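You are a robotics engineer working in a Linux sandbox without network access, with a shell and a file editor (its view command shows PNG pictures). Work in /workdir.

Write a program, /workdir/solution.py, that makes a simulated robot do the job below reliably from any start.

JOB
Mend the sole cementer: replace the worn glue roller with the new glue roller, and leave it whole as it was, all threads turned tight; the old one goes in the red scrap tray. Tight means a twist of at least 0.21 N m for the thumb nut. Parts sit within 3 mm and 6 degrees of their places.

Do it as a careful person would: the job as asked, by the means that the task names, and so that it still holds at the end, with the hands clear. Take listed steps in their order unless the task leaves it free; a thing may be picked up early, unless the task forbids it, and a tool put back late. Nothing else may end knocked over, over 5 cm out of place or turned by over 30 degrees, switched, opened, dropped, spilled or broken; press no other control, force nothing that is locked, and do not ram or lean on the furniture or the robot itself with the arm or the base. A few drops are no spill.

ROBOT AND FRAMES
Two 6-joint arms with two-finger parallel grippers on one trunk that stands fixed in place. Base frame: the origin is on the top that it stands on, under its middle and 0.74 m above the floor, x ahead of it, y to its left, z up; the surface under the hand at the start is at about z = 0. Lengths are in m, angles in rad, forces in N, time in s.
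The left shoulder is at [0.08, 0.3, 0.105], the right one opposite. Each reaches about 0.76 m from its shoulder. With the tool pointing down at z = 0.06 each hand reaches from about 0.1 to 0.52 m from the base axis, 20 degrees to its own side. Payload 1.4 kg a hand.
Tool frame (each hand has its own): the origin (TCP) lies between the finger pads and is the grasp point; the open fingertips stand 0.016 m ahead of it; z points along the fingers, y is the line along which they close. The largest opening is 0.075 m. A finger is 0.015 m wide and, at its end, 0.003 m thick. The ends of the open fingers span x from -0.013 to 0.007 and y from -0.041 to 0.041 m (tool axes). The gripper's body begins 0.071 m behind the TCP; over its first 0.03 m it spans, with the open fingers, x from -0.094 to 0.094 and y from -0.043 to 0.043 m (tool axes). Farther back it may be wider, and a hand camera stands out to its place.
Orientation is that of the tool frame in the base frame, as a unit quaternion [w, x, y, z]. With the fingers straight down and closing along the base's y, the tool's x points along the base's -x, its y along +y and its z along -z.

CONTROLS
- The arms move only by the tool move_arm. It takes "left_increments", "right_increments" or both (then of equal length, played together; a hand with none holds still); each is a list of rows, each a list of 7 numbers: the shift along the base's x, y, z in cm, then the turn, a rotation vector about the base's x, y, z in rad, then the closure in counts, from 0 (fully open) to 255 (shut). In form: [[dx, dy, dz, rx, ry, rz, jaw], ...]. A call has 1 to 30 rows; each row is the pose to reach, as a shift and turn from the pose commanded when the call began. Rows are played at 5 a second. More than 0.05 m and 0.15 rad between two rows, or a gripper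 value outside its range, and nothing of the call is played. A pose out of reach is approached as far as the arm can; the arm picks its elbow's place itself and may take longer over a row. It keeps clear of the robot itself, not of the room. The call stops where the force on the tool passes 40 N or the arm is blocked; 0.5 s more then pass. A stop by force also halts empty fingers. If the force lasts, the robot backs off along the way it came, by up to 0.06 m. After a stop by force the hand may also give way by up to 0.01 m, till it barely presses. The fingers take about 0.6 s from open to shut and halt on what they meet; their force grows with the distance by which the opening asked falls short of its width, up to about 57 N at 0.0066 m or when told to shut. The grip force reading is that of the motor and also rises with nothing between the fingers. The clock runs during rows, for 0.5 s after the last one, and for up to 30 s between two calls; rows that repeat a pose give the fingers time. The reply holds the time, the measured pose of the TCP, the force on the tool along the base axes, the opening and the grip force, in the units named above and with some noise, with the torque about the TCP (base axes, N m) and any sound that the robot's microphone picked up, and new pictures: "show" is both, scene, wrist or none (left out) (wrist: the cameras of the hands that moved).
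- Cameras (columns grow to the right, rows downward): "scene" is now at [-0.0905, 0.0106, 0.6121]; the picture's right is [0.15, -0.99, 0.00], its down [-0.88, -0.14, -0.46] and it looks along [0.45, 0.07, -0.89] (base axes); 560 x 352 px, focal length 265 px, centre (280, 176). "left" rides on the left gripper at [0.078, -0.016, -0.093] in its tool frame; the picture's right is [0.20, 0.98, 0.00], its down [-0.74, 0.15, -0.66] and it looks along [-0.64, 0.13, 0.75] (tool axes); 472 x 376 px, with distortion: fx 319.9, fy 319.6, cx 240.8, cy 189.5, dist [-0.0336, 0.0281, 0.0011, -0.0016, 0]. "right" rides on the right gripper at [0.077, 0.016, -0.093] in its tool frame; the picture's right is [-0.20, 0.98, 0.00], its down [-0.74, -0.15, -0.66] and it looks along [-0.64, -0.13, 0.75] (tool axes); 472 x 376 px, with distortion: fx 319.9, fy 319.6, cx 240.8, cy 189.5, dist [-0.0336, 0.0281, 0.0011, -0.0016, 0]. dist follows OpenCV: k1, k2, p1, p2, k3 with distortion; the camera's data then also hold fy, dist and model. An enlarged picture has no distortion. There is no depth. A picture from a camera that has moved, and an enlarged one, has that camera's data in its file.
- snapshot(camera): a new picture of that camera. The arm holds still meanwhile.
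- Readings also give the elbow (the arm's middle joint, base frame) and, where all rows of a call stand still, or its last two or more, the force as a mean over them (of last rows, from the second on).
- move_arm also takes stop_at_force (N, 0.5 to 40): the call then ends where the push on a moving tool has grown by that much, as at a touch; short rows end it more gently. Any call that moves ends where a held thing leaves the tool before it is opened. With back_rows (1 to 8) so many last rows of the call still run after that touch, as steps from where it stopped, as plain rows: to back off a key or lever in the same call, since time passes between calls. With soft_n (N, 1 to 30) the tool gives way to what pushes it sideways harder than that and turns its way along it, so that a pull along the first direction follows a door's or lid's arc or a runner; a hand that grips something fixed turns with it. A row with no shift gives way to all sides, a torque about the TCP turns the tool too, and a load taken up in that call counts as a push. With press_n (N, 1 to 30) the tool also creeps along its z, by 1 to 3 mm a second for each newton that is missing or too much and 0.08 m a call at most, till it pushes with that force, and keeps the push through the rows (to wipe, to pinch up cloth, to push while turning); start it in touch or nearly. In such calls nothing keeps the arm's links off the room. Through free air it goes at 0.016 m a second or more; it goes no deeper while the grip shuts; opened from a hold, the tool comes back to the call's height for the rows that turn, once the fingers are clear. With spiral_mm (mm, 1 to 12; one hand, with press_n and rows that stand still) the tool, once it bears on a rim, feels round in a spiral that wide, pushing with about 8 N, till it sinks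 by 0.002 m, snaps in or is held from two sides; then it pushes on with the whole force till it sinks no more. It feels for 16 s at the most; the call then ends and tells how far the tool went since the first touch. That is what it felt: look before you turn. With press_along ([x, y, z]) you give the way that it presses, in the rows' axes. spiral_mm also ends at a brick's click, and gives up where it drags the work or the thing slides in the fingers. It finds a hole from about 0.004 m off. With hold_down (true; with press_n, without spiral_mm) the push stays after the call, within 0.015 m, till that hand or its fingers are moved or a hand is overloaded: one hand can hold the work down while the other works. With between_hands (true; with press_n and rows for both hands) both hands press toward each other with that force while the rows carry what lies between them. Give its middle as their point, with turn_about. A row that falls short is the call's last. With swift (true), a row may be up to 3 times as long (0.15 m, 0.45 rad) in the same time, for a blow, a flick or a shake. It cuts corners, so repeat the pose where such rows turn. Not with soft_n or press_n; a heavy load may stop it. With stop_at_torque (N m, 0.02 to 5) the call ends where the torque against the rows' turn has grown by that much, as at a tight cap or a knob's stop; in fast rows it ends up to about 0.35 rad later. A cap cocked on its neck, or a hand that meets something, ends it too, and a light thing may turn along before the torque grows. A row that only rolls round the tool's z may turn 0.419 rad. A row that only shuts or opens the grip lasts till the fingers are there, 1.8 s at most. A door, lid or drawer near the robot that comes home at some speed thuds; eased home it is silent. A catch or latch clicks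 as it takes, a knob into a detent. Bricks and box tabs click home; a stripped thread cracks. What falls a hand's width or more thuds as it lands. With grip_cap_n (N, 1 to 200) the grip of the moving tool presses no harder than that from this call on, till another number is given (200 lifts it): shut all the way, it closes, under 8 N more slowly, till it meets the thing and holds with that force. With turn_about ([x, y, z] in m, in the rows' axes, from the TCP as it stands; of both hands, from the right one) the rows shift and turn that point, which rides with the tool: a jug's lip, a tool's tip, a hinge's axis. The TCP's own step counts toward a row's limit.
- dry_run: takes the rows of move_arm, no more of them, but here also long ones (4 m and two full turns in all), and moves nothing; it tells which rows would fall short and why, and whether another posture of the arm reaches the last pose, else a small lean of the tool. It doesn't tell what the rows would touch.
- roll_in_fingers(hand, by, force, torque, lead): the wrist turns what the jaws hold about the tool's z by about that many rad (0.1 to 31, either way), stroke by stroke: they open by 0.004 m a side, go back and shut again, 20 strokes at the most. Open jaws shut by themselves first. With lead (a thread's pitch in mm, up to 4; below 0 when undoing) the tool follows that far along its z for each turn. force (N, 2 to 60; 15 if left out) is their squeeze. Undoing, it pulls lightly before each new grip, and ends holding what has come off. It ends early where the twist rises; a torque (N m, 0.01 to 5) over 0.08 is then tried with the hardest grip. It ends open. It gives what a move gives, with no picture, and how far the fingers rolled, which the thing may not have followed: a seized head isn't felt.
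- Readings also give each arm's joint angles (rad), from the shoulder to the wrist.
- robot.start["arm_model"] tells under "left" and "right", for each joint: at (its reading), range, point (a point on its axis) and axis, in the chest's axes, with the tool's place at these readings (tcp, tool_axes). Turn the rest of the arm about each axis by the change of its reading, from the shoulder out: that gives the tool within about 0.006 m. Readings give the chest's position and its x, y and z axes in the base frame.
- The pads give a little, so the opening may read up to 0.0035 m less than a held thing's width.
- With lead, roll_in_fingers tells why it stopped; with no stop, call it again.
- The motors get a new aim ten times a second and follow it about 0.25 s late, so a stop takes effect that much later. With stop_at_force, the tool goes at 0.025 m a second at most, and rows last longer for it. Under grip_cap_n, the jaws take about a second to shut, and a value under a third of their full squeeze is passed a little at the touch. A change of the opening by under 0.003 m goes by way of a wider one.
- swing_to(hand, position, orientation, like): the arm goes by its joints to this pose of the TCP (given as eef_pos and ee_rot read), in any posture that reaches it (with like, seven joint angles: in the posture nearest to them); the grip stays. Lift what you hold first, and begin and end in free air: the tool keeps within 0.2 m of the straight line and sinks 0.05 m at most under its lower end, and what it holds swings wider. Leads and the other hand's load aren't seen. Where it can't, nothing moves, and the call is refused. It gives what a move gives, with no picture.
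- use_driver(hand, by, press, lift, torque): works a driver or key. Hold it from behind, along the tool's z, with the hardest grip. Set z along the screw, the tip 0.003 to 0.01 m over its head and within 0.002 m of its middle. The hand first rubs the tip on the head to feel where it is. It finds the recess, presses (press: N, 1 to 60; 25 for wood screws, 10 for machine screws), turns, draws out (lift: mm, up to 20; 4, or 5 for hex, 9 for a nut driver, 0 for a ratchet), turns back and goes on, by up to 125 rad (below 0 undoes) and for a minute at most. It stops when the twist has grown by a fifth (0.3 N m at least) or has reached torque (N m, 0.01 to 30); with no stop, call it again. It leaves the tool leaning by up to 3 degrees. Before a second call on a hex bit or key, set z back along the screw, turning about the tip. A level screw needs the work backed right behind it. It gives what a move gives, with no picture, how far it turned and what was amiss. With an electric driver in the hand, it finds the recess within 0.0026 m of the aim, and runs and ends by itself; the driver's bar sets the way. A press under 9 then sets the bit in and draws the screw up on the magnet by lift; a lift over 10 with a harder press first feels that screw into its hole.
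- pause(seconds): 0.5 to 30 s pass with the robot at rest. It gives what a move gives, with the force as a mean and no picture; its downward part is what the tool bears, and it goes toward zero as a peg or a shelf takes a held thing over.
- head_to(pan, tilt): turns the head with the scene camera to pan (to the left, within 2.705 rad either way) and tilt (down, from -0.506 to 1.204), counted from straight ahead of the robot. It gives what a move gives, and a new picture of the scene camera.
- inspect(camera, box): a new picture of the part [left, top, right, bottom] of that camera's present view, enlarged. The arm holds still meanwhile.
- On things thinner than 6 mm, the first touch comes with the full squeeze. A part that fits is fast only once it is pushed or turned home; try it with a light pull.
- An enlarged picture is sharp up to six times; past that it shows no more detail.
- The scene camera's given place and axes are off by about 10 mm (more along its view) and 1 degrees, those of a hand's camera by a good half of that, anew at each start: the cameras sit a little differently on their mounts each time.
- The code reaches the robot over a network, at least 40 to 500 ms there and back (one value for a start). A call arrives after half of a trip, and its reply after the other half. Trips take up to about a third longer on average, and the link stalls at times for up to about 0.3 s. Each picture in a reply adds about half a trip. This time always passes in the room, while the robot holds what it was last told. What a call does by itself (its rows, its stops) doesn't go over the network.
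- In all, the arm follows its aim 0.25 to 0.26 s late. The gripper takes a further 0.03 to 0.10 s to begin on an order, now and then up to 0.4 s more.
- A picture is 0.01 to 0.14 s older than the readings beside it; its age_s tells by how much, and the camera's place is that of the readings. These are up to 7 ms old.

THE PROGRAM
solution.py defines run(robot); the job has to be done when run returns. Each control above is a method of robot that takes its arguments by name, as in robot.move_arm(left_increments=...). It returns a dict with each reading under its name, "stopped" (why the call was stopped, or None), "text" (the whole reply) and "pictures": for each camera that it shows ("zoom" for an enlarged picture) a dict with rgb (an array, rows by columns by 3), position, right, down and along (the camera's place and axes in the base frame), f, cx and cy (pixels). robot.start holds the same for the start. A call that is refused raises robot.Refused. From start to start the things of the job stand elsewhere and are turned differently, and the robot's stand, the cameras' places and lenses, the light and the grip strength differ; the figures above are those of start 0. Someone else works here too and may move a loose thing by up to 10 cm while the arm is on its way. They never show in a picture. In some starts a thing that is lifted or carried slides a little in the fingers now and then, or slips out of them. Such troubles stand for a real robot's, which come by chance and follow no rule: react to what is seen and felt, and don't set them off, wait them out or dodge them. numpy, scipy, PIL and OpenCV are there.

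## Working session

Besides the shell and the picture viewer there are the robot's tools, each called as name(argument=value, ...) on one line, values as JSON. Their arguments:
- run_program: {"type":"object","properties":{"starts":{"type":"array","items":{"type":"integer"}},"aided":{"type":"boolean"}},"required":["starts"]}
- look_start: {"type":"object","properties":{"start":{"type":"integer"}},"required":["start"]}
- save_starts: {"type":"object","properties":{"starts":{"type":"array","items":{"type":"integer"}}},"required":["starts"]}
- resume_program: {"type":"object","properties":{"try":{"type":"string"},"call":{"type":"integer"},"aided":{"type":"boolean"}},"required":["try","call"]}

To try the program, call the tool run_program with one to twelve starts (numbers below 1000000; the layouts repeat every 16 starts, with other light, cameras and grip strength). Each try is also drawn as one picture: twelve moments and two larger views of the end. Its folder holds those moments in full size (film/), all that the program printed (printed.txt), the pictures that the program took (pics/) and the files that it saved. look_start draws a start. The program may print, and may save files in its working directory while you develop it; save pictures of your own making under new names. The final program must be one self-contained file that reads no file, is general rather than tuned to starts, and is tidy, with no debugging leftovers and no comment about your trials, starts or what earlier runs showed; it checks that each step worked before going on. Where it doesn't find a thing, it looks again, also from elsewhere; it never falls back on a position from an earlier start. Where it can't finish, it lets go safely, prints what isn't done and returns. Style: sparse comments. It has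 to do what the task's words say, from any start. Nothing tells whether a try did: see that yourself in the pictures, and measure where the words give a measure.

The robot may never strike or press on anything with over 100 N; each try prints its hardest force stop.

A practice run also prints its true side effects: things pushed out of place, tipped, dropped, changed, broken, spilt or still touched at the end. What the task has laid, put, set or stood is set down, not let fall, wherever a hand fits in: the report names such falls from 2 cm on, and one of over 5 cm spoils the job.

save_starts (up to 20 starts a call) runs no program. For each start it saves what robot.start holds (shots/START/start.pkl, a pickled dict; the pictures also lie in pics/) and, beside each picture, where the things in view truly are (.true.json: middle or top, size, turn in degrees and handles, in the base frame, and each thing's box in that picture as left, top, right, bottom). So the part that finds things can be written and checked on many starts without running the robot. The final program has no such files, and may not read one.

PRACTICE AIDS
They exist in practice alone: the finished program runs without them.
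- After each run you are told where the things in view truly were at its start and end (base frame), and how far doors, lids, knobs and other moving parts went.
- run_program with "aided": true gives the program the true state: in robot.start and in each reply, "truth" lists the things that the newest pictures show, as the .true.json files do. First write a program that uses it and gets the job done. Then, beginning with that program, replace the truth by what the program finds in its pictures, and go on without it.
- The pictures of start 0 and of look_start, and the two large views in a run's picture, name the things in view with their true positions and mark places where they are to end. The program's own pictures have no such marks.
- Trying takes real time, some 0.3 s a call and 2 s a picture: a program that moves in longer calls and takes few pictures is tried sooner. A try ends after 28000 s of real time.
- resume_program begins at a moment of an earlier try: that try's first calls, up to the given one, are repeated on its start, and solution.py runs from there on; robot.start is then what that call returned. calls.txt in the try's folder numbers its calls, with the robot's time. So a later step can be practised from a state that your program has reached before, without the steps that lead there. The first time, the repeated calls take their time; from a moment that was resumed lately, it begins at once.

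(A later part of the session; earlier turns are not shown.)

```bash
cd /workdir && ls && ls src tmp/src_v1 && wc -l src/*.py tmp/src_v1/*.py devfoot.py dev.py && cat src/a_geom.py
```

```text
__pycache__
base0.py
build.sh
crop.py
dev.py
devfoot.py
exp.py
kin.py
lg.sh
mont.py
pics
rd.py
res.py
resume.py
runs
shots
show.py
solution.py
src
start0
t1.py
t10.py
t11.py
t12.py
t13.py
t14.py
t15.py
t2.py
t3.py
t4.py
t5.py
t6.py
t7.py
t8.py
t9.py
tmp
src:
a_geom.py
b_model.py
c_vision.py
d_arm.py
e_world.py
f_job.py

tmp/src_v1:
a_geom.py
b_model.py
c_vision.py
d_arm.py
e_world.py
f_job.py
   246 src/a_geom.py
   203 src/b_model.py
   214 src/c_vision.py
   215 src/d_arm.py
   192 src/e_world.py
   301 src/f_job.py
   181 tmp/src_v1/a_geom.py
    54 tmp/src_v1/b_model.py
   211 tmp/src_v1/c_vision.py
   213 tmp/src_v1/d_arm.py
   237 tmp/src_v1/e_world.py
   301 tmp/src_v1/f_job.py
    67 devfoot.py
    99 dev.py
  2734 total
"""Replace the glue roller of the sole cementer.

Solid models of the machine and its parts are fitted to the edges in the
pictures. That gives where the parts are, how they sit in the fingers and how
far the arms' readings are off.
"""
from collections import namedtuple
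from functools import lru_cache
from itertools import product

import cv2
import numpy as np
from scipy.linalg import block_diag
from scipy.ndimage import maximum_filter1d
from scipy.spatial.transform import Rotation

MM = 1e-3
DEG = np.pi / 180
X, Y, Z = np.eye(3)
SIDES = (1, -1)
CUBE = np.array(list(product(SIDES, repeat=3)))
GAMMA = 2.2
RNG = np.random.default_rng(0)


class Trouble(Exception):
    """A step did not work out."""


# ---------------------------------------------------------------- poses

def turn(vector):
    return Rotation.from_rotvec(vector).as_matrix()


def rotvec(matrix):
    return Rotation.from_matrix(matrix).as_rotvec()


def angle(a, b):
    return np.arctan2(norm(np.cross(a, b)), a @ b)


def swing(a, b, short=0.0):
    """The least turn that takes one direction to another, or stops short of it by an angle."""
    return turn(unit(np.cross(a, b) + 1e-7 * X) * max(angle(a, b) - short, 0))


def pose(position=(0, 0, 0), rotation=np.eye(3)):
    T = np.eye(4)
    T[:3, :3], T[:3, 3] = rotation, position
    return T


def inv(T):
    return pose(-T[:3, :3].T @ T[:3, 3], T[:3, :3].T)


def apply(T, points):
    return np.asarray(points) @ T[:3, :3].T + T[:3, 3]


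def shifted(T, shift):
    return pose(T[:3, 3] + shift, T[:3, :3])


def spun(T, vector):
    return T @ pose(rotation=turn(vector))


def nudged(T, step):
    """T shifted and turned about its own origin, along the outer axes."""
    return pose(T[:3, 3] + step[:3], turn(step[3:]) @ T[:3, :3])


def gap(A, B):
    """The step that nudges B to A."""
    return np.r_[A[:3, 3] - B[:3, 3], rotvec(A[:3, :3] @ B[:3, :3].T)]


def between(A, B, pace, arc):
    step = gap(B, A)
    count = int(max(norm(step[:3]) / pace, norm(step[3:]) / arc)) + 1
    return [nudged(A, step * k / count) for k in range(1, count + 1)]


def norm(v):
    return np.linalg.norm(v, axis=-1)


def unit(v):
    return v / (norm(v)[..., None] + 1e-12)


def spread(mm, degrees):
    return np.r_[np.ones(3) * mm * MM, np.ones(3) * degrees * DEG]


def yaw_of(T):
    return np.arctan2(T[1, 0] - T[0, 1], T[0, 0] + T[1, 1])


# ---------------------------------------------------------------- solids

class Box:
    """A box given by its spans in mm."""

    def __init__(self, colour, x, y, z, bevel=0.0, traced=True):
        spans = np.sort([x, y, z]) * MM
        self.colour, self.bevel, self.traced = colour, bevel * MM, traced
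        self.centre, self.half = spans.mean(1), np.ptp(spans, axis=1) / 2

    def hit(self, eye, rays):
        rays = np.where(abs(rays) < 1e-9, 1e-9, rays)
        middle, reach = (self.centre - eye) / rays, abs((self.half - 0.3 * self.bevel) / rays)
        near, far = (middle - reach).max(1), (middle + reach).min(1)
        normals = -np.eye(3)[(middle - reach).argmax(1)] * np.sign(rays)
        return np.where((near < far) & (near > 0), near, np.inf), normals

    def edges(self, eye, pitch):
        """Yield points, tangents and outward directions of the edges that face the eye."""
        for axis in range(3):
            along, a, b = np.roll(np.eye(3), -axis, axis=0)
            for m, n in ((a, b), (a, -b), (-a, b), (-a, -b)):
                middle = self.centre + (m + n) * self.half
                facing = int((eye - middle) @ m > 0) + int((eye - middle) @ n > 0)
                if facing == 0 or (facing == 2 and self.bevel):
                    continue
                out = unit(np.cross(along, eye - middle))
                out = out if out @ (m + n) > 0 else -out
                middle = middle + self.bevel * (out - m - n)
                yield middle + np.outer(stations(self.half[axis] - self.bevel, pitch), along), along, out

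    def corners(self):
        return self.centre + self.half * CUBE

    def surface(self, pitch):
        return self.centre + self.half * shell(self.half, pitch)


class Rod:
    """A cylinder along one axis, in mm: its span on that axis and its place on the other two."""

    def __init__(self, colour, axis, span, radius, at=(0, 0), traced=True):
        self.colour, self.radius, self.traced = colour, radius * MM, traced
        self.along, self.a, self.b = np.roll(np.eye(3), -axis, axis=0)
        self.centre = np.insert(np.array(at, float), axis, np.mean(span)) * MM
        self.half = np.ptp(span) / 2 * MM

    def hit(self, eye, rays):
        eye = eye - self.centre
        height, climb = eye @ self.along, rays @ self.along
        flat_eye, flat = eye - height * self.along, rays - np.outer(climb, self.along)
        climb = np.where(abs(climb) < 1e-9, 1e-9, climb)
        a, b = (flat ** 2).sum(1) + 1e-12, flat @ flat_eye
        square = b * b - a * (flat_eye @ flat_eye - self.radius ** 2)
        root = np.sqrt(np.maximum(square, 0))
        side, cap = (-b - root) / a, -height / climb - abs(self.half / climb)
        near, far = np.maximum(side, cap), np.minimum((-b + root) / a, cap + 2 * abs(self.half / climb))
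        normals = np.where((side > cap)[:, None], unit(flat_eye + flat * side[:, None]),
                           -np.outer(np.sign(climb), self.along))
        return np.where((square > 0) & (near < far) & (near > 0), near, np.inf), normals

    def ring(self, count):
        angles = np.arange(count) * 2 * np.pi / count
        return np.outer(np.cos(angles), self.a) + np.outer(np.sin(angles), self.b)

    def edges(self, eye, pitch):
        radial = self.ring(max(10, int(2 * np.pi * self.radius / pitch)))
        for cap in (self.along, -self.along):
            points = self.centre + cap * self.half + radial * self.radius
            seen = ((eye - points) @ cap > 0) | (((eye - points) * radial).sum(1) > 0)
            yield points[seen], np.cross(self.along, radial[seen]), radial[seen] + cap
        flat = (eye - self.centre) * (1 - self.along)
        if norm(flat) > self.radius and self.half > pitch / 2:
            cos = self.radius / norm(flat)
            for sin in np.sqrt(1 - cos * cos) * np.array([1, -1]):
                out = cos * unit(flat) + sin * np.cross(self.along, unit(flat))
                line = np.outer(stations(self.half, pitch), self.along)
                yield self.centre + out * self.radius + line, self.along, out

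    def corners(self):
        rim = self.centre + self.ring(16) * self.radius
        return np.r_[rim + self.along * self.half, rim - self.along * self.half]

    def surface(self, pitch):
        half = np.where(self.along, self.half, self.radius)
        grid = shell(half, pitch)
        flat = grid * (1 - self.along)
        return self.centre + half * (grid * self.along + unit(flat) * abs(flat).max(1, keepdims=True))


class Outline:
    """A bare silhouette in mm, which hides nothing."""

    traced = True

    def __init__(self, colour, points):
        self.colour, self.points = colour, np.array(points) * MM
        self.centre = (self.points[0] + self.points[-1] + self.points[len(points) // 2]) / 3

    def hit(self, eye, rays):
        return np.full(len(rays), np.inf), rays

    def edges(self, eye, pitch):
        first = self.points[0]
        sense = np.sign(np.cross(self.points[1] - first, eye - first) @ (first - self.centre))
        for a, b in zip(self.points, self.points[1:]):
            line = np.outer(stations(norm(b - a) / 2, pitch / 2), unit(b - a))
            yield (a + b) / 2 + line, unit(b - a), sense * unit(np.cross(b - a, eye - a))


def stations(half, pitch):
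    count = max(1, int(2 * half / pitch))
    return ((np.arange(count) + 0.5) / count * 2 - 1) * half


def shell(half, pitch):
    """A grid on the faces of the unit cube, as fine as a box of these half sizes needs."""
    grid = np.stack(np.meshgrid(*(np.linspace(-1, 1, int(2 * h / pitch) + 2) for h in half)), -1).reshape(-1, 3)
    return grid[abs(grid).max(1) == 1]


class Relief:
    """The height of some parts over the table, grown sideways by a margin."""

    CELL, CORNER, SIZE = 0.002, (-0.3, -0.7), np.array([550, 700])

    def __init__(self, parts, margin=CELL):
        heights = np.zeros(self.SIZE, np.float32)
        for part in parts:
            points = apply(part.T, part.surface)
            np.maximum.at(heights, self.cells(points), points[:, 2].astype(np.float32))
        size = 2 * round(margin / self.CELL) + 1
        self.heights = cv2.dilate(heights, cv2.getStructuringElement(cv2.MORPH_ELLIPSE, (size, size)))

    def cells(self, points):
        index = np.clip(np.rint((points[..., :2] - self.CORNER) / self.CELL), 0, self.SIZE - 1).astype(int)
        return index[..., 0], index[..., 1]

    def under(self, points):
        return self.heights[self.cells(points)]

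    def headroom(self, points):
        return (points[..., 2] - self.under(points)).min(-1)
```

```bash
cd /workdir && cat src/b_model.py
```

```text
# ---------------------------------------------------------------- the things, in mm

COLOURS = dict(wood=(140, 98, 58), green=(62, 112, 82), plate=(190, 187, 182), black=(38, 37, 36),
               steel=(135, 130, 125), brass=(130, 85, 12), blue=(58, 92, 118), orange=(225, 95, 28),
               worn=(105, 78, 40), beech=(165, 120, 70), red=(180, 28, 22), paper=(200, 190, 172))

# The machine's origin is on the table under the rollers' middle; y runs along them to the motor.
FRAME = [Box("green", (-60, 135), (-105, 145), (0, 12), bevel=2.5),
         Box("plate", (-57, -39), (-50, 50), (12, 12.3)),
         Box("blue", (15.5, 56), (89, 136), (12, 58.7), bevel=3),
         Rod("blue", 0, (56, 111), 20, (113.3, 36.3)),
         Box("steel", (-34, 34), (-58, 58), (12, 25), bevel=3, traced=False),
         *[Rod("steel", 2, (12, 14.5), 4.6, (x, y)) for x in (-48.8, 124) for y in (-93.7, 133.8)],
         *[Box("green", (i * 12.5, i * 36), (j * 60, j * 72), (12, 118)) for i in SIDES for j in SIDES],
         *[Box("green", (i * 8.5, i * 12.5), (j * 60, j * 72), (12, 64)) for i in SIDES for j in SIDES],
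         *[Box("green", (-8.5, 8.5), (j * 60, j * 72), (12, 44)) for j in SIDES],
         *[Rod("plate", 2, (118, 136.6), 3.9, (24 * j, 66 * j)) for j in SIDES]]
PLATE = [Box("plate", (-36, 36), (-82, 82), (-14, -6)), Box("black", (-7, 7), (-25, 25), (-8, 14), bevel=3)]
NUT = [Rod("black", 2, (-3, 7.5), 14.8), Rod("black", 2, (-7.5, -3), 8, traced=False)]
BLOCK = [Box("brass", (-26, 26), (-31, -25.3), (-30, -11.3)),
         Box("brass", (-11.6, 11.6), (-25.3, -11), (-30, -8.3)),
         Box("brass", (-16.8, 16.8), (-11, -7.8), (-30, -13.3)),
         Box("brass", (-1.5, 1.5), (-7.8, 18.5), (-30, -20.5)),
         Box("brass", (-1.5, 1.5), (18.5, 31), (-30, 30))]
PRESSURE_ROLLER = [Rod("plate", 1, (-52.3, 52.3), 17), Rod("plate", 1, (-59, 59), 14), Rod("plate", 1, (-75, 75), 12)]
TRAY = [Box("red", (-52, 52), (-107, 107), (0, 4), traced=False),
        *[Box("red", (i * 52, i * 55), (-110, 110), (0, 35), bevel=1) for i in SIDES],
        *[Box("red", (-55, 55), (j * 107, j * 110), (0, 35), bevel=1) for j in SIDES]]
CRADLE = [Box("beech", (-24, 24), (-85, 85), (0, 5), traced=False),
          *[Box("beech", (-13, 13), (j * 64, j * 69), (5, 22), traced=False) for j in SIDES],
          *[Box("beech", (i * 13, i * 20), (j * 60, j * 71), (5, 37), traced=False) for i in SIDES for j in SIDES]]
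LEAFLET = [Box("paper", (-163, 163), (-210, 210), (-1, 0))]
STAND = [Rod("black", 2, (0, 40), 50),
         *[Box("black", (24, 96), (j * 200, j * 400), (0, 12)) for j in SIDES],
         *[Rod("black", 2, (0, 160), 50, (60, j * 300)) for j in SIDES]]


def glue_roller(colour):
    return [Rod(colour, 1, (-50, 50), 22), Rod("steel", 1, (-58.5, 58.5), 11), Rod("steel", 1, (-75, 75), 8),
            Rod("brass", 1, (75, 83), 10.3)]


# A finger's silhouette as the hand camera sees it, in tool axes with y from the pad outward.
FINGER = np.array([(-52.8, 2.0, -37), (-34.3, 1.0, -15), (-20.8, 0.2, 1), (-12.4, -0.1, 9), (-5.5, -0.4, 15),
                   (5.6, -0.7, 14.7), (5.6, 1.0, 14.7), (6.5, 2.0, 13), (5.0, 4.7, 5), (5.0, 6.3, -5),
                   (5.4, 7.8, -13), (5.2, 11.4, -21), (5.2, 17.2, -35)])


def fingers(width, points=FINGER):
    return [(points + [0, width / 2 / MM, 0]) * [1, side, 1] for side in SIDES]


def hand(width, hollow=True):
    """Boxes round the fingers, the gripper's body and the camera; width in mm."""
    boxes = [Box("black", (-98, 9), (-max(width / 2 + 30, 45), max(width / 2 + 30, 45)), (-150, -60)),
             Box("black", (60, 95), (-32, 32), (-122, -82))]
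    levels = [16, 13, 9, 5, 0, -6, -13, -21, -29, -37, -45, -52, -56, -60]
    for front, back in zip(levels, levels[1:]):
        length = np.interp(back, (-60, -52, -37, -15, 1, 9, 16), (98, 75, 53, 34, 21, 13, 5))
        thick = np.interp(back, (-60, -35, -13, 5, 16), (28, 17.5, 8, 4.7, 2))
        boxes += [Box("black", (-length, 7), (j * width / 2 * hollow, j * (width / 2 + thick)), (front, back))
                  for j in SIDES]
    return boxes


@lru_cache(maxsize=None)
def hand_surface(width, hollow=True):
    return np.vstack([box.surface(0.006) for box in hand(width, hollow)])


def hand_down(heading, lean):
    """Tool axes with the camera facing along heading and the fingers leaning that way too."""
    return turn(Z * heading) @ turn(-Y * lean) @ np.diag([-1.0, 1.0, -1.0])


# The tool's pose in a part's frame, and the part's thickness between the pads in mm.
Grip = namedtuple("Grip", "tool width")


class Thing:
    """Something on the bench, at the pose T once it has been found."""

    axis = None         # the axis that it is round about
    twofold = False     # whether it looks the same after a half turn
    lies = (-Z,)        # its directions that can point down at rest, by their distance from upright
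    riders = ()         # the parts that sit in it when it is looked for

    def __init__(self, name, shape, marks=(), **traits):
        """marks are its patches of colour: name, middle and size in mm."""
        self.name, self.shape, self.marks = name, shape, marks
        self.corners = np.vstack([solid.corners() for solid in shape])
        self.surface = np.vstack([solid.surface(0.003) for solid in shape])
        self.T = self.last = None
        self.seated = False
        vars(self).update(traits)

    def attitudes(self):
        return self.lies

    def bodies(self, T):
        return [(self.shape, T)] + [(shape, T @ seat) for shape, seat in self.riders]

    def lose(self):
        self.T, self.last, self.seated = None, self.last if self.T is None else self.T, False

    def resting(self, T, floor=0.0):
        return shifted(T, Z * (floor - apply(T, self.corners)[:, 2].min()))

    def aligned(self, T, like):
        """T spun about the thing's own axis to come nearest to another pose."""
        if self.axis is None:
            return T
        return pose(T[:3, 3], swing(like[:3, :3] @ self.axis, T[:3, :3] @ self.axis) @ like[:3, :3])

    def spins(self, T):
        if self.axis is None:
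            return [T]
        return [spun(T, self.axis * degrees * DEG) for degrees in sorted(range(-165, 181, 15), key=abs)]


class Part(Thing):
    """A part that an arm takes from its seat in the machine's frame to a spot beside it, and back."""

    pinches = ()        # where it can be held: point, closing direction and thickness; the usual one first
    pad = (-4, 0, 8)    # the point of the tool that goes there
    lean = 20           # of the hand in the usual grip, in degrees
    gates = ()          # heights above its seat at which it enters something narrow
    weight = 0.0

    def __init__(self, name, shape, marks, arm, seat, spot, side=None):
        super().__init__(name, shape, marks)
        self.arm, self.seat, self.spot = arm, seat, np.array(spot) * MM
        self.centroid = np.mean([solid.centre for solid in shape[:3]], axis=0)
        self.usual = self.grip(self.pinches[0], side or arm.side, self.lean)
        self.held = None

    def attitudes(self):
        axes = [X] if self.axis is not None else [X, Y]
        return [*self.lies, *(turn(axis * side * degrees * DEG) @ -Z
                              for degrees, axis, side in product((17, 34, 51, 68), axes, SIDES))]

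    def grip(self, pinch, side, lean):
        point, across, width = pinch
        R = swing(X, across) @ hand_down(-side * np.pi / 2, lean * DEG)
        return Grip(pose((point - R @ self.pad) * MM, R), width)

    def grips(self):
        return [self.grip(*choice) for choice in product(self.pinches, SIDES, range(-180, 180, 4))]


class Nut(Part):
    axis, lies = Z, (-Z, Y, -Y, Z)
    pinches = [((0, 0, z), X, 29.5) for z in (1, 3, -2)]
    pad, lean, gates = (0, 0, 11), 10, (0.011,)
    PITCH, THREAD = 1.25 * MM, 7.5 * MM
    slack, tight = 0.0, False

    def __init__(self, arm, spot):
        seat = pose((0.024 * arm.side, 0.066 * arm.side, 0.1335))
        super().__init__("thumb nut", NUT, [("black", (0, 0, 2), 28)], arm, seat, spot)


class Plate(Part):
    twofold = True
    pinches = [((0, y, 4), X, 14) for y in (0, 14, -14)]
    pad, lean, gates, weight = (-3, 0, 10), 10, (0.019,), 2.0

    def __init__(self, arm, spot):
        super().__init__("bridge plate", PLATE, [("plate", (0, 0, -8), 100)], arm, pose(Z * 0.132), spot)


class Block(Part):
    lies = unit(np.array([-Z, -Y, (0, -0.64, 0.77), (0.92, 0.4, 0), (-0.92, 0.4, 0)]))
    pinches = [*[((0, 25, z), X, 3) for z in (13, 24, -8)], *[((0, y, -17), X, 52) for y in (-16, -28)],
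               *[((x, -19.4, -14), Y, 23) for x in (17, -17)], *[((x, -17, -19), Z, 22) for x in (12, -12)]]
    pad, gates, weight = (-3, 0, 3), (0.054,), 1.2

    def __init__(self, arm, spot):
        seat = pose((0, 0.084 * arm.side, 0.094), np.diag([arm.side, arm.side, 1]))
        super().__init__("gap block", BLOCK, [("brass", (0, -18, -17), 35)], arm, seat, spot, side=1)


class PressureRoller(Part):
    axis, twofold = Y, True
    pinches = [((0, y, 0), X, 34) for y in (0, 15, -15, 30, -30)]
    gates, weight = (0.028,), 4.3

    def __init__(self, arm, spot):
        super().__init__("pressure roller", PRESSURE_ROLLER, [("steel", (0, 0, 0), 60)], arm, pose(Z * 0.098), spot)


class GlueRoller(Part):
    axis = Y
    pinches = [((0, y, 0), X, 44) for y in (0, 15, -15, 30, -30)]
    gates, weight = (0.074, 0.020), 3.9

    def __init__(self, state, arm, spot):
        marks = dict(new=[("orange", (0, 0, 0), 68)],
                     worn=[("brass", (0, 79, 0), 14), ("steel", (0, -63, 0), 19), ("steel", (0, 63, 0), 19)])
        shape = glue_roller("orange" if state == "new" else "worn")
        super().__init__(f"{state} glue roller", shape, marks[state], arm, pose(Z * 0.052), spot)
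```

```bash
cd /workdir && cat src/c_vision.py
```

```text
# ---------------------------------------------------------------- pictures

def tint(rgb):
    """Brightness and two hue channels, nearly independent of the exposure in their differences."""
    rgb = np.asarray(rgb, np.float32) + 12
    total = rgb.sum(-1)
    r, g, b = np.moveaxis(rgb, -1, 0) / total
    return np.stack([0.3 * np.log(total), 1.8 * (r - g), 0.8 * (r + g - 2 * b)], -1)


class View:
    """An undistorted picture with the pose of its camera."""

    def __init__(self, picture):
        self.f = picture["f"]
        self.centre = np.array([picture["cx"], picture["cy"]]) - 0.5
        rgb = np.ascontiguousarray(picture["rgb"], np.uint8)
        self.size = np.array(rgb.shape[1::-1])
        if picture.get("dist") is not None:
            lens, plain = (np.array([[self.f, 0, self.centre[0]], [0, fy, self.centre[1]], [0, 0, 1]])
                           for fy in (picture["fy"], self.f))
            maps = cv2.initUndistortRectifyMap(lens, np.array(picture["dist"], float), None, plain,
                                               rgb.shape[1::-1], cv2.CV_32FC1)
            rgb = cv2.remap(rgb, *maps, cv2.INTER_CUBIC, borderMode=cv2.BORDER_REPLICATE)
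        self.rgb = 255 * cv2.GaussianBlur((rgb.astype(np.float32) / 255) ** GAMMA, (0, 0), 0.7) ** (1 / GAMMA)
        self.tint = tint(cv2.GaussianBlur(self.rgb, (0, 0), 0.7))
        axes = np.column_stack([picture[k] for k in ("right", "down", "along")])
        self.read = pose(picture["position"], turn(rotvec(axes)))
        self.T = self.read
        self.hidden = np.zeros(rgb.shape[:2], np.uint8)

    @property
    def eye(self):
        return self.T[:3, 3]

    def project(self, points):
        local = apply(inv(self.T), points)
        return local[..., :2] / np.maximum(local[..., 2:], 0.01) * self.f + self.centre

    def rays(self, pixels):
        flat = (np.atleast_2d(pixels) - self.centre) / self.f
        return unit(np.c_[flat, np.ones(len(flat))]) @ self.T[:3, :3].T

    def on_plane(self, pixels, height):
        rays = self.rays(pixels)
        return self.eye + rays * ((height - self.eye[2]) / np.minimum(rays[:, 2:], -1e-3))

    def shows(self, pixels):
        inside = ((pixels > 4) & (pixels < self.size - 5)).all(-1)
        return inside & (self.lookup(self.hidden, pixels) == 0)

    def lookup(self, image, pixels):
        index = np.clip(np.rint(pixels), 0, self.size - 1).astype(int)
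        return image[index[..., 1], index[..., 0]]

    def cover(self, clouds, grow=0):
        """A mask of the convex hulls of some clouds of points, grown by so many pixels."""
        mask = np.zeros_like(self.hidden)
        for points in clouds:
            cv2.fillConvexPoly(mask, cv2.convexHull(np.clip(self.project(points), -2e4, 2e4).astype(np.int32)), 1)
        return cv2.dilate(mask, np.ones((2 * grow + 1, 2 * grow + 1)))


def cast(view, pixels, bodies):
    """Depth, normal, tint and solid number of what each pixel should show."""
    rays = view.rays(pixels)
    depth = np.full(len(rays), 9.0)
    normals = np.tile(Z, (len(rays), 1))
    tints = np.tile(tint(COLOURS["wood"]), (len(rays), 1))
    which = np.full(len(rays), -1)
    solids = [(solid, T) for shape, T in bodies for solid in shape]
    for number, (solid, T) in enumerate(solids):
        near, normal = solid.hit((view.eye - T[:3, 3]) @ T[:3, :3], rays @ T[:3, :3])
        front = near < depth
        if front.any():
            depth[front], normals[front] = near[front], normal[front] @ T[:3, :3].T
            tints[front], which[front] = tint(COLOURS[solid.colour]), number
    return depth, normals, tints, which


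class Trace:
    """The edges of some bodies that a view should show, with the step in tint expected across each."""

    def __init__(self, view, bodies, others=(), pitch=6):
        self.view = view
        rows = [np.zeros((0, 10))]
        solids = [(solid, T) for shape, T in bodies for solid in shape]
        for number, (solid, T) in enumerate(solids):
            if solid.traced:
                R = T[:3, :3]
                eye = (view.eye - T[:3, 3]) @ R
                for points, along, out in solid.edges(eye, pitch * norm(eye - solid.centre) / view.f):
                    ones = np.ones((len(points), 1))
                    rows.append(np.hstack([apply(T, points), ones * along @ R.T, ones * out @ R.T, ones * number]))
        rows = np.vstack(rows)
        rows = rows[view.shows(view.project(rows[:, :3]))]
        points, number = rows[:, :3], rows[:, 9].astype(int)
        pixels = view.project(points)
        across = unit(view.project(points + 1e-4 * rows[:, 3:6]) - pixels)[:, ::-1] * [1, -1]
        outward = ((view.project(points + 1e-4 * rows[:, 6:9]) - pixels) * across).sum(1)
        across *= np.where(outward < 0, -1, 1)[:, None]
        sides = cast(view, np.r_[pixels - 1.5 * across, pixels + 1.5 * across], [*bodies, *others])
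        depth, normals, tints, which = (np.array(np.split(values, 2)) for values in sides)
        distance = norm(points - view.eye)
        slack = 0.002 + 8 * distance / view.f
        step = tints[1] - tint([COLOURS[solid.colour] for solid, _ in solids])[number]
        bare = np.array([isinstance(solid, Outline) for solid, _ in solids])[number]
        flush = (norm(step) < 0.01) & ((normals[0] * normals[1]).sum(1) > 0.9)
        keep = (bare | (which[0] == number)) & ((depth[1] > distance - slack) | (which[1] == number)) & ~flush
        self.points, self.pixels, self.across = points[keep], pixels[keep], across[keep]
        self.step, self.solid = unit(step[keep]).astype(np.float32), number[keep]
        self.weight = np.clip(0.4 + 2 * norm(step[keep]), 0, 1)

    def flow(self, frame):
        """How the pixels move when the bodies shift along and turn about the axes of a frame."""
        R, local = frame[:3, :3], apply(inv(frame), self.points)
        moves = [R @ axis for axis in np.eye(3)] + [np.cross(axis, local) @ R.T for axis in np.eye(3)]
        return np.stack([self.view.project(self.points + 1e-5 * move) - self.pixels for move in moves], -1) / 1e-5

    @staticmethod
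    def response(change, step):
        return np.maximum((change * step).sum(-1), 0.4 * norm(change))

    def scores(self, frame, motions, reach):
        some = RNG.permutation(len(self.points))[:260]
        pixels = self.pixels[some] + np.moveaxis(self.flow(frame)[some] @ motions.T, -1, 0)
        outer, inner = (self.view.lookup(self.view.tint, pixels + side * reach * self.across[some]) for side in (1, -1))
        strength = self.response(outer - inner, self.step[some])
        return (strength / (strength + 0.12)) @ self.weight[some]

    def measure(self, reach):
        """Offset in pixels of the nearest fitting edge in the picture, and how clear it is."""
        if not len(self.points):
            return np.zeros(0), np.zeros(0)
        offsets = np.arange(-reach - 3, reach + 4)
        line = self.pixels[:, None] + offsets[:, None] * self.across[:, None]
        along = self.across[:, None, ::-1] * [1, -1]
        profile = sum(cv2.remap(self.view.rgb, (line + k * along).astype(np.float32), None, cv2.INTER_LINEAR,
                                borderMode=cv2.BORDER_REPLICATE) for k in (-1.5, 0, 1.5)) / 3
        light = 255 * (profile / 255) ** GAMMA
        slope = norm(light[:, 2:] - light[:, :-2])
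        tints = tint(profile)
        strength = self.response(tints[:, 4:] - tints[:, :-4], self.step[:, None])
        before, here, after = slope[:, :-2], slope[:, 1:-1], slope[:, 2:]
        exact = offsets[2:-2] + np.clip(0.5 * (after - before) / (2 * here - before - after + 1e-6), -0.5, 0.5)
        clear = strength ** 2 / (strength ** 2 + 0.05 ** 2) * ((here >= before) & (here > after))
        best = (clear * np.sqrt(strength) * np.exp(-(exact / reach) ** 2)).argmax(1)
        rows = np.arange(len(best))
        return exact[rows, best], clear[rows, best]


class Fit:
    """The rigid motion of some bodies that lays their edges on those in the views.

    doubt (spreads or a covariance) tells how far they may shift along and turn about the axes of frame.
    """

    def __init__(self, views, bodies, frame, doubt, others=(), search=True):
        self.views, self.bodies, self.frame, self.others = views, bodies, frame, others
        self.prior = np.linalg.inv(doubt if doubt.ndim == 2 else np.diag(doubt ** 2))
        starts = self.search() if search else [np.zeros(6)]
        results = [self.refine(start) for start in starts]
        _, self.step, self.covariance, self.count, self.expected = max(results, key=lambda result: result[0])
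        self.match = self.count / (self.expected + 3)
        self.motion = self.motion_of(self.step)

    def motion_of(self, step):
        return self.frame @ pose(step[:3], turn(step[3:])) @ inv(self.frame)

    def traces(self, step):
        bodies = [(shape, self.motion_of(step) @ T) for shape, T in self.bodies]
        return [Trace(view, bodies, self.others) for view in self.views], self.frame @ pose(step[:3])

    def search(self):
        """A few distinct good guesses, from random tries at ever finer scales."""
        elite = np.zeros((1, 6))
        for stage, reach in enumerate((8, 5, 3, 2)):
            traces, frame = self.traces(elite[0])
            traces = [trace for trace in traces if len(trace.points)]
            if not traces:
                return elite[:1]
            flow = np.vstack([np.einsum("ni,nik->nk", trace.across, trace.flow(frame)) for trace in traces])
            metric = flow.T @ flow / len(flow)
            scatter = np.linalg.inv(self.prior + (stage > 0) * 5 * metric / reach ** 2)
            tries = RNG.standard_normal((1000 if stage else 2500, 6)) @ np.linalg.cholesky(scatter).T
            tries = np.r_[elite, tries + elite[RNG.integers(len(elite), size=len(tries))]]
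            score = sum(trace.scores(frame, tries - elite[0], reach) for trace in traces)
            score = score / score.max() - 0.004 * (tries @ self.prior * tries).sum(1)
            elite = tries[np.argsort(-score)[:25]]
        starts = []
        for step in [*elite, np.zeros(6)]:
            apart = all((step - other) @ metric @ (step - other) > 9 for other in starts)
            if apart and (len(starts) < 2 or not step.any()):
                starts.append(step)
        return starts

    def refine(self, step):
        prior = self.prior
        for reach in (8, 5, 3, 3):
            traces, frame = self.traces(step)
            flow = np.vstack([np.einsum("ni,nik->nk", trace.across, trace.flow(frame)) for trace in traces])
            offset, clear = np.hstack([trace.measure(reach) for trace in traces])
            weight = np.hstack([trace.weight for trace in traces])
            change = np.zeros(6)
            for width in np.geomspace(reach * 0.7, reach * 0.3, 6):
                trust = weight * clear / (1 + ((offset - flow @ change) / width) ** 2) ** 2
                information = flow.T @ (flow * trust[:, None]) / 4 + prior
                change = np.linalg.solve(information, flow.T @ (trust * offset) / 4 - prior @ step)
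            step = step + change
        found = weight @ (clear * (abs(offset - flow @ change) < 1.5))
        merit = found / (weight.sum() + 20) - 0.004 * step @ prior @ step
        return merit, step, np.linalg.inv(information), found, weight.sum()
```

```bash
cd /workdir && cat src/d_arm.py
```

```text
# ---------------------------------------------------------------- arms

class Link:
    """The robot's controls, with the newest readings."""

    def __init__(self, robot):
        self.robot = robot
        self.readings = dict(robot.start)

    def call(self, name, **arguments):
        try:
            reply = getattr(self.robot, name)(**arguments)
        except self.robot.Refused as refusal:
            raise Trouble(f"{name} was refused: {refusal}") from refusal
        self.readings.update(reply)
        return reply


class Arm:
    """One arm, driven in world poses by way of what its camera has shown about its readings."""

    STICTION = np.array([0.28, 0.47, 0.47, 0.35, 0.35, 0.33]) * DEG
    STIFFNESS = np.array([80, 80, 80, 10, 10, 10])
    OPEN = 0.075

    def __init__(self, link, name):
        self.link, self.name, self.side = link, name, 1 if name == "left" else -1
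        model = link.readings["arm_model"][name]
        self.used = norm(np.array(model["axis"])) > 0.5
        self.axes, self.points, self.zero, self.limits = (np.array(model[key], float)[self.used]
                                                          for key in ("axis", "point", "at", "range"))
        self.chest = pose(link.readings["chest position"])
        self.shoulder = apply(self.chest, self.points[0])
        self.flange = pose(model["tcp"], turn(rotvec(np.array(model["tool_axes"]).T)))
        self.q = self.aim = self.solve(self.read_pose(), self.zero)
        self.bias = np.zeros(6)
        self.play = np.zeros(6)
        self.travel = np.zeros(6)
        self.opening = self.OPEN
        self.sightings = []
        self.mount = None
        self.load, self.load_width = None, 0

    def reading(self, key):
        return np.array(self.link.readings[f"{self.name}_{key}"], float)

    def read_pose(self):
        return pose(self.reading("eef_pos"), Rotation.from_quat(np.roll(self.reading("ee_rot"), -1)).as_matrix())

    @property
    def width(self):
        return float(self.reading("width"))

    @property
    def T(self):
        return nudged(self.forward(self.q)[0], self.error(self.q))

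    def forward(self, q):
        T, axes, points = self.chest, [], []
        for axis, point, R in zip(unit(self.axes), self.points, turn(unit(self.axes) * (q - self.zero)[:, None])):
            axes.append(T[:3, :3] @ axis)
            points.append(apply(T, point))
            T = T @ pose(point - R @ point, R)
        T = T @ self.flange
        return T, np.c_[np.cross(axes, T[:3, 3] - points), axes].T

    def solve(self, T, q):
        for _ in range(30):
            here, J = self.forward(q)
            step = np.linalg.solve(J.T @ J + 1e-5 * np.eye(6), J.T @ gap(T, here))
            q = q + step / max(1, 2 * abs(step).max())
            if abs(step).max() < 1e-4:
                break
        return q

    def joints_for(self, T, q):
        for _ in range(3):
            q = self.solve(nudged(T, -self.error(q)), q)
        return q

    def reaches(self, T, margin=0.04):
        q = self.joints_for(T, self.zero)
        inside = (q > self.limits[:, 0] + margin) & (q < self.limits[:, 1] - margin)
        return inside.all() and norm(gap(T, nudged(self.forward(q)[0], self.error(q)))) < 0.01

    def sweep(self, goal):
        """Poses from here to a goal as the joints would go, at an evenly changing height."""
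        start, end = self.T, self.joints_for(goal, self.zero)
        count = int(max(abs(end - self.q).max() / 0.12, norm(gap(goal, start)[:3]) / 0.02)) + 2
        way = [nudged(self.forward(q)[0], self.error(q)) for q in np.linspace(self.q, end, count)]
        return [shifted(T, Z * (z - T[2, 3])) for T, z in zip(way, np.linspace(start[2, 3], goal[2, 3], count))]

    def tipped(self, T, angle):
        """T with the fingers leaning farther away from the shoulder, which lets the arm reach higher."""
        return nudged(T, np.r_[0, 0, 0, unit(np.cross(T[:3, 3] - self.shoulder, Z)) * angle])

    def limbs(self):
        """Clouds of points round the arm's links and its hand."""
        T = self.T
        joints = [self.shoulder, self.reading("elbow"), *apply(T, [(-0.045, 0, -0.25), (-0.045, 0, -0.19)])]
        ball = np.r_[unit(CUBE), np.eye(3), -np.eye(3)] * 0.06
        return [*(np.r_[a + ball, b + ball] for a, b in zip(joints, joints[1:])),
                *(apply(T, box.corners()) for box in hand(self.width / MM))]

    def bearing(self, point):
        return np.arctan2(*(point - self.shoulder)[1::-1])

    # The error of the readings is a Gaussian process: fixed offsets of the joints, the base and the
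    # camera, a part that drifts with posture, the gears' play, and a part that any motion renews.

    def state(self, q):
        T, J = self.forward(q)
        base = np.c_[np.r_[X, 0, 0, 0] * 0.01, np.r_[Y, 0, 0, 0] * 0.01, np.r_[Z, 0, 0, 0] * 0.001]
        tool = np.kron(np.eye(2), T[:3, :3]) * spread(0.7, 0.4)
        fixed = np.c_[J * 2.2 * DEG, J * self.play * 0.2 * DEG, base, tool]
        return q, self.travel + abs(q - self.q), J, fixed

    @staticmethod
    def kernel(these, those):
        (qa, ta, Ja, Fa), (qb, tb, Jb, Fb) = (map(np.array, zip(*states)) for states in (these, those))
        drift = (0.35 * DEG) ** 2 * np.exp(-0.5 * (((qa[:, None] - qb) * [1, 4, 3, 3, 2, 0.7]) ** 2).sum(-1))
        fresh = (0.15 * DEG) ** 2 * np.exp(-abs(ta[:, None] - tb) / (3 * DEG))
        blocks = np.einsum("aij,abj,bkj->aibk", Ja, drift[..., None] + fresh, Jb)
        return blocks.reshape(6 * len(qa), -1) + np.vstack(Fa) @ np.vstack(Fb).T

    def error(self, q):
        if not self.sightings:
            return np.zeros(6)
        return self.kernel([self.state(q)], self.states) @ self.weights

    def doubt(self):
        now = [self.state(self.q)]
        if not self.sightings:
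            return self.kernel(now, now)
        cross = self.kernel(now, self.states)
        return self.kernel(now, now) - cross @ self.inverse @ cross.T

    def learn(self, T, covariance):
        noise = covariance + np.diag(spread(0.15, 0.06) ** 2)
        self.sightings.append((self.state(self.q), gap(T, self.forward(self.q)[0]), noise))
        del self.sightings[8:-40]
        self.states, errors, noises = zip(*self.sightings)
        self.inverse = np.linalg.inv(self.kernel(self.states, self.states) + block_diag(*noises))
        self.weights = self.inverse @ np.concatenate(errors)

    def sag(self, q):
        """How far the joints give under the load."""
        if not self.load:
            return np.zeros(6)
        T, J = self.forward(q)
        lever = T[:3, :3] @ apply(self.load.held, self.load.centroid)
        return self.load.weight * J.T @ np.r_[Z, np.cross(lever, Z)] / self.STIFFNESS

    @property
    def lead(self):
        return self.aim - self.q - self.bias - self.sag(self.q)

    def follow(self, path, **options):
        """Play world poses as rows. Each joint is led by as much as its friction holds it back."""
        q, lead, aims = self.q, np.clip(self.lead, -self.STICTION, self.STICTION), []
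        for T in path:
            goal = self.joints_for(T, q)
            q, lead = goal, np.clip(lead + 3 * (goal - q), -self.STICTION, self.STICTION)
            aims.append(q + lead + self.bias + self.sag(q))
        return self.drive(aims, **options)

    def drive(self, aims, opening=None, touch=False, **options):
        """Send joint aims. Unless the hand may touch something, what they miss is learnt as a bias."""
        if opening is not None:
            self.opening = opening
        jaw = float(np.clip(255 * (1 - self.opening / self.OPEN), 0, 255))
        poses = [self.forward(self.aim)[0]]
        for aim in aims:
            poses += between(poses[-1], self.forward(aim)[0], 0.048, 0.4 if options.get("swift") else 0.145)
        rows = [[*map(float, gap(T, poses[0]) * [100, 100, 100, 1, 1, 1]), jaw] for T in poses[1:]]
        reply = self.link.call("move_arm", **{f"{self.name}_increments": rows}, **options)
        q = self.solve(self.read_pose(), self.reading("joint angles")[self.used])
        self.travel = self.travel + abs(q - self.q)
        self.play = np.clip(self.play + (q - self.q) / (0.25 * DEG), -1, 1)
        self.q, self.aim = q, aims[-1]
        if reply["stopped"] or "out of reach" in reply["text"]:
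            self.aim = q
        elif not touch:
            self.bias = self.bias + 0.6 * (self.lead - np.clip(self.lead, -self.STICTION, self.STICTION))
        if self.load and self.width < 0.6 * self.load_width:
            self.load.T = self.T @ self.load.held
            self.load.lose()
            name, self.load = self.load.name, None
            raise Trouble(f"the {name} slipped out of the fingers")
        return reply

    def move(self, *goals, pace=0.03, **options):
        path = [self.T]
        for goal in goals:
            path += between(path[-1], goal, pace, 0.13)
        for stretch in np.array_split(path[1:], (len(path) + 25) // 27):
            reply = self.follow(stretch, **options)
            if reply["stopped"]:
                raise Trouble(f"the {self.name} arm was stopped: {reply['stopped']}")
        return reply

    def settle(self, goal, points=((0, 0, 0),), within=1.0 * MM, tries=4):
        """Creep until these points of the tool are at their places."""
        bias = self.bias
        for _ in range(tries):
            if norm((apply(goal, points) - apply(self.T, points)) * [1, 1, 0.6]).max() < within:
                break
            self.follow([goal])
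            self.bias = np.clip(self.bias, bias - 0.5 * DEG, bias + 0.5 * DEG)

    def grip(self, opening):
        """Let the joints go slack where they are, then move the fingers."""
        return self.drive([self.q + self.bias] * 2, opening, touch=True)
```

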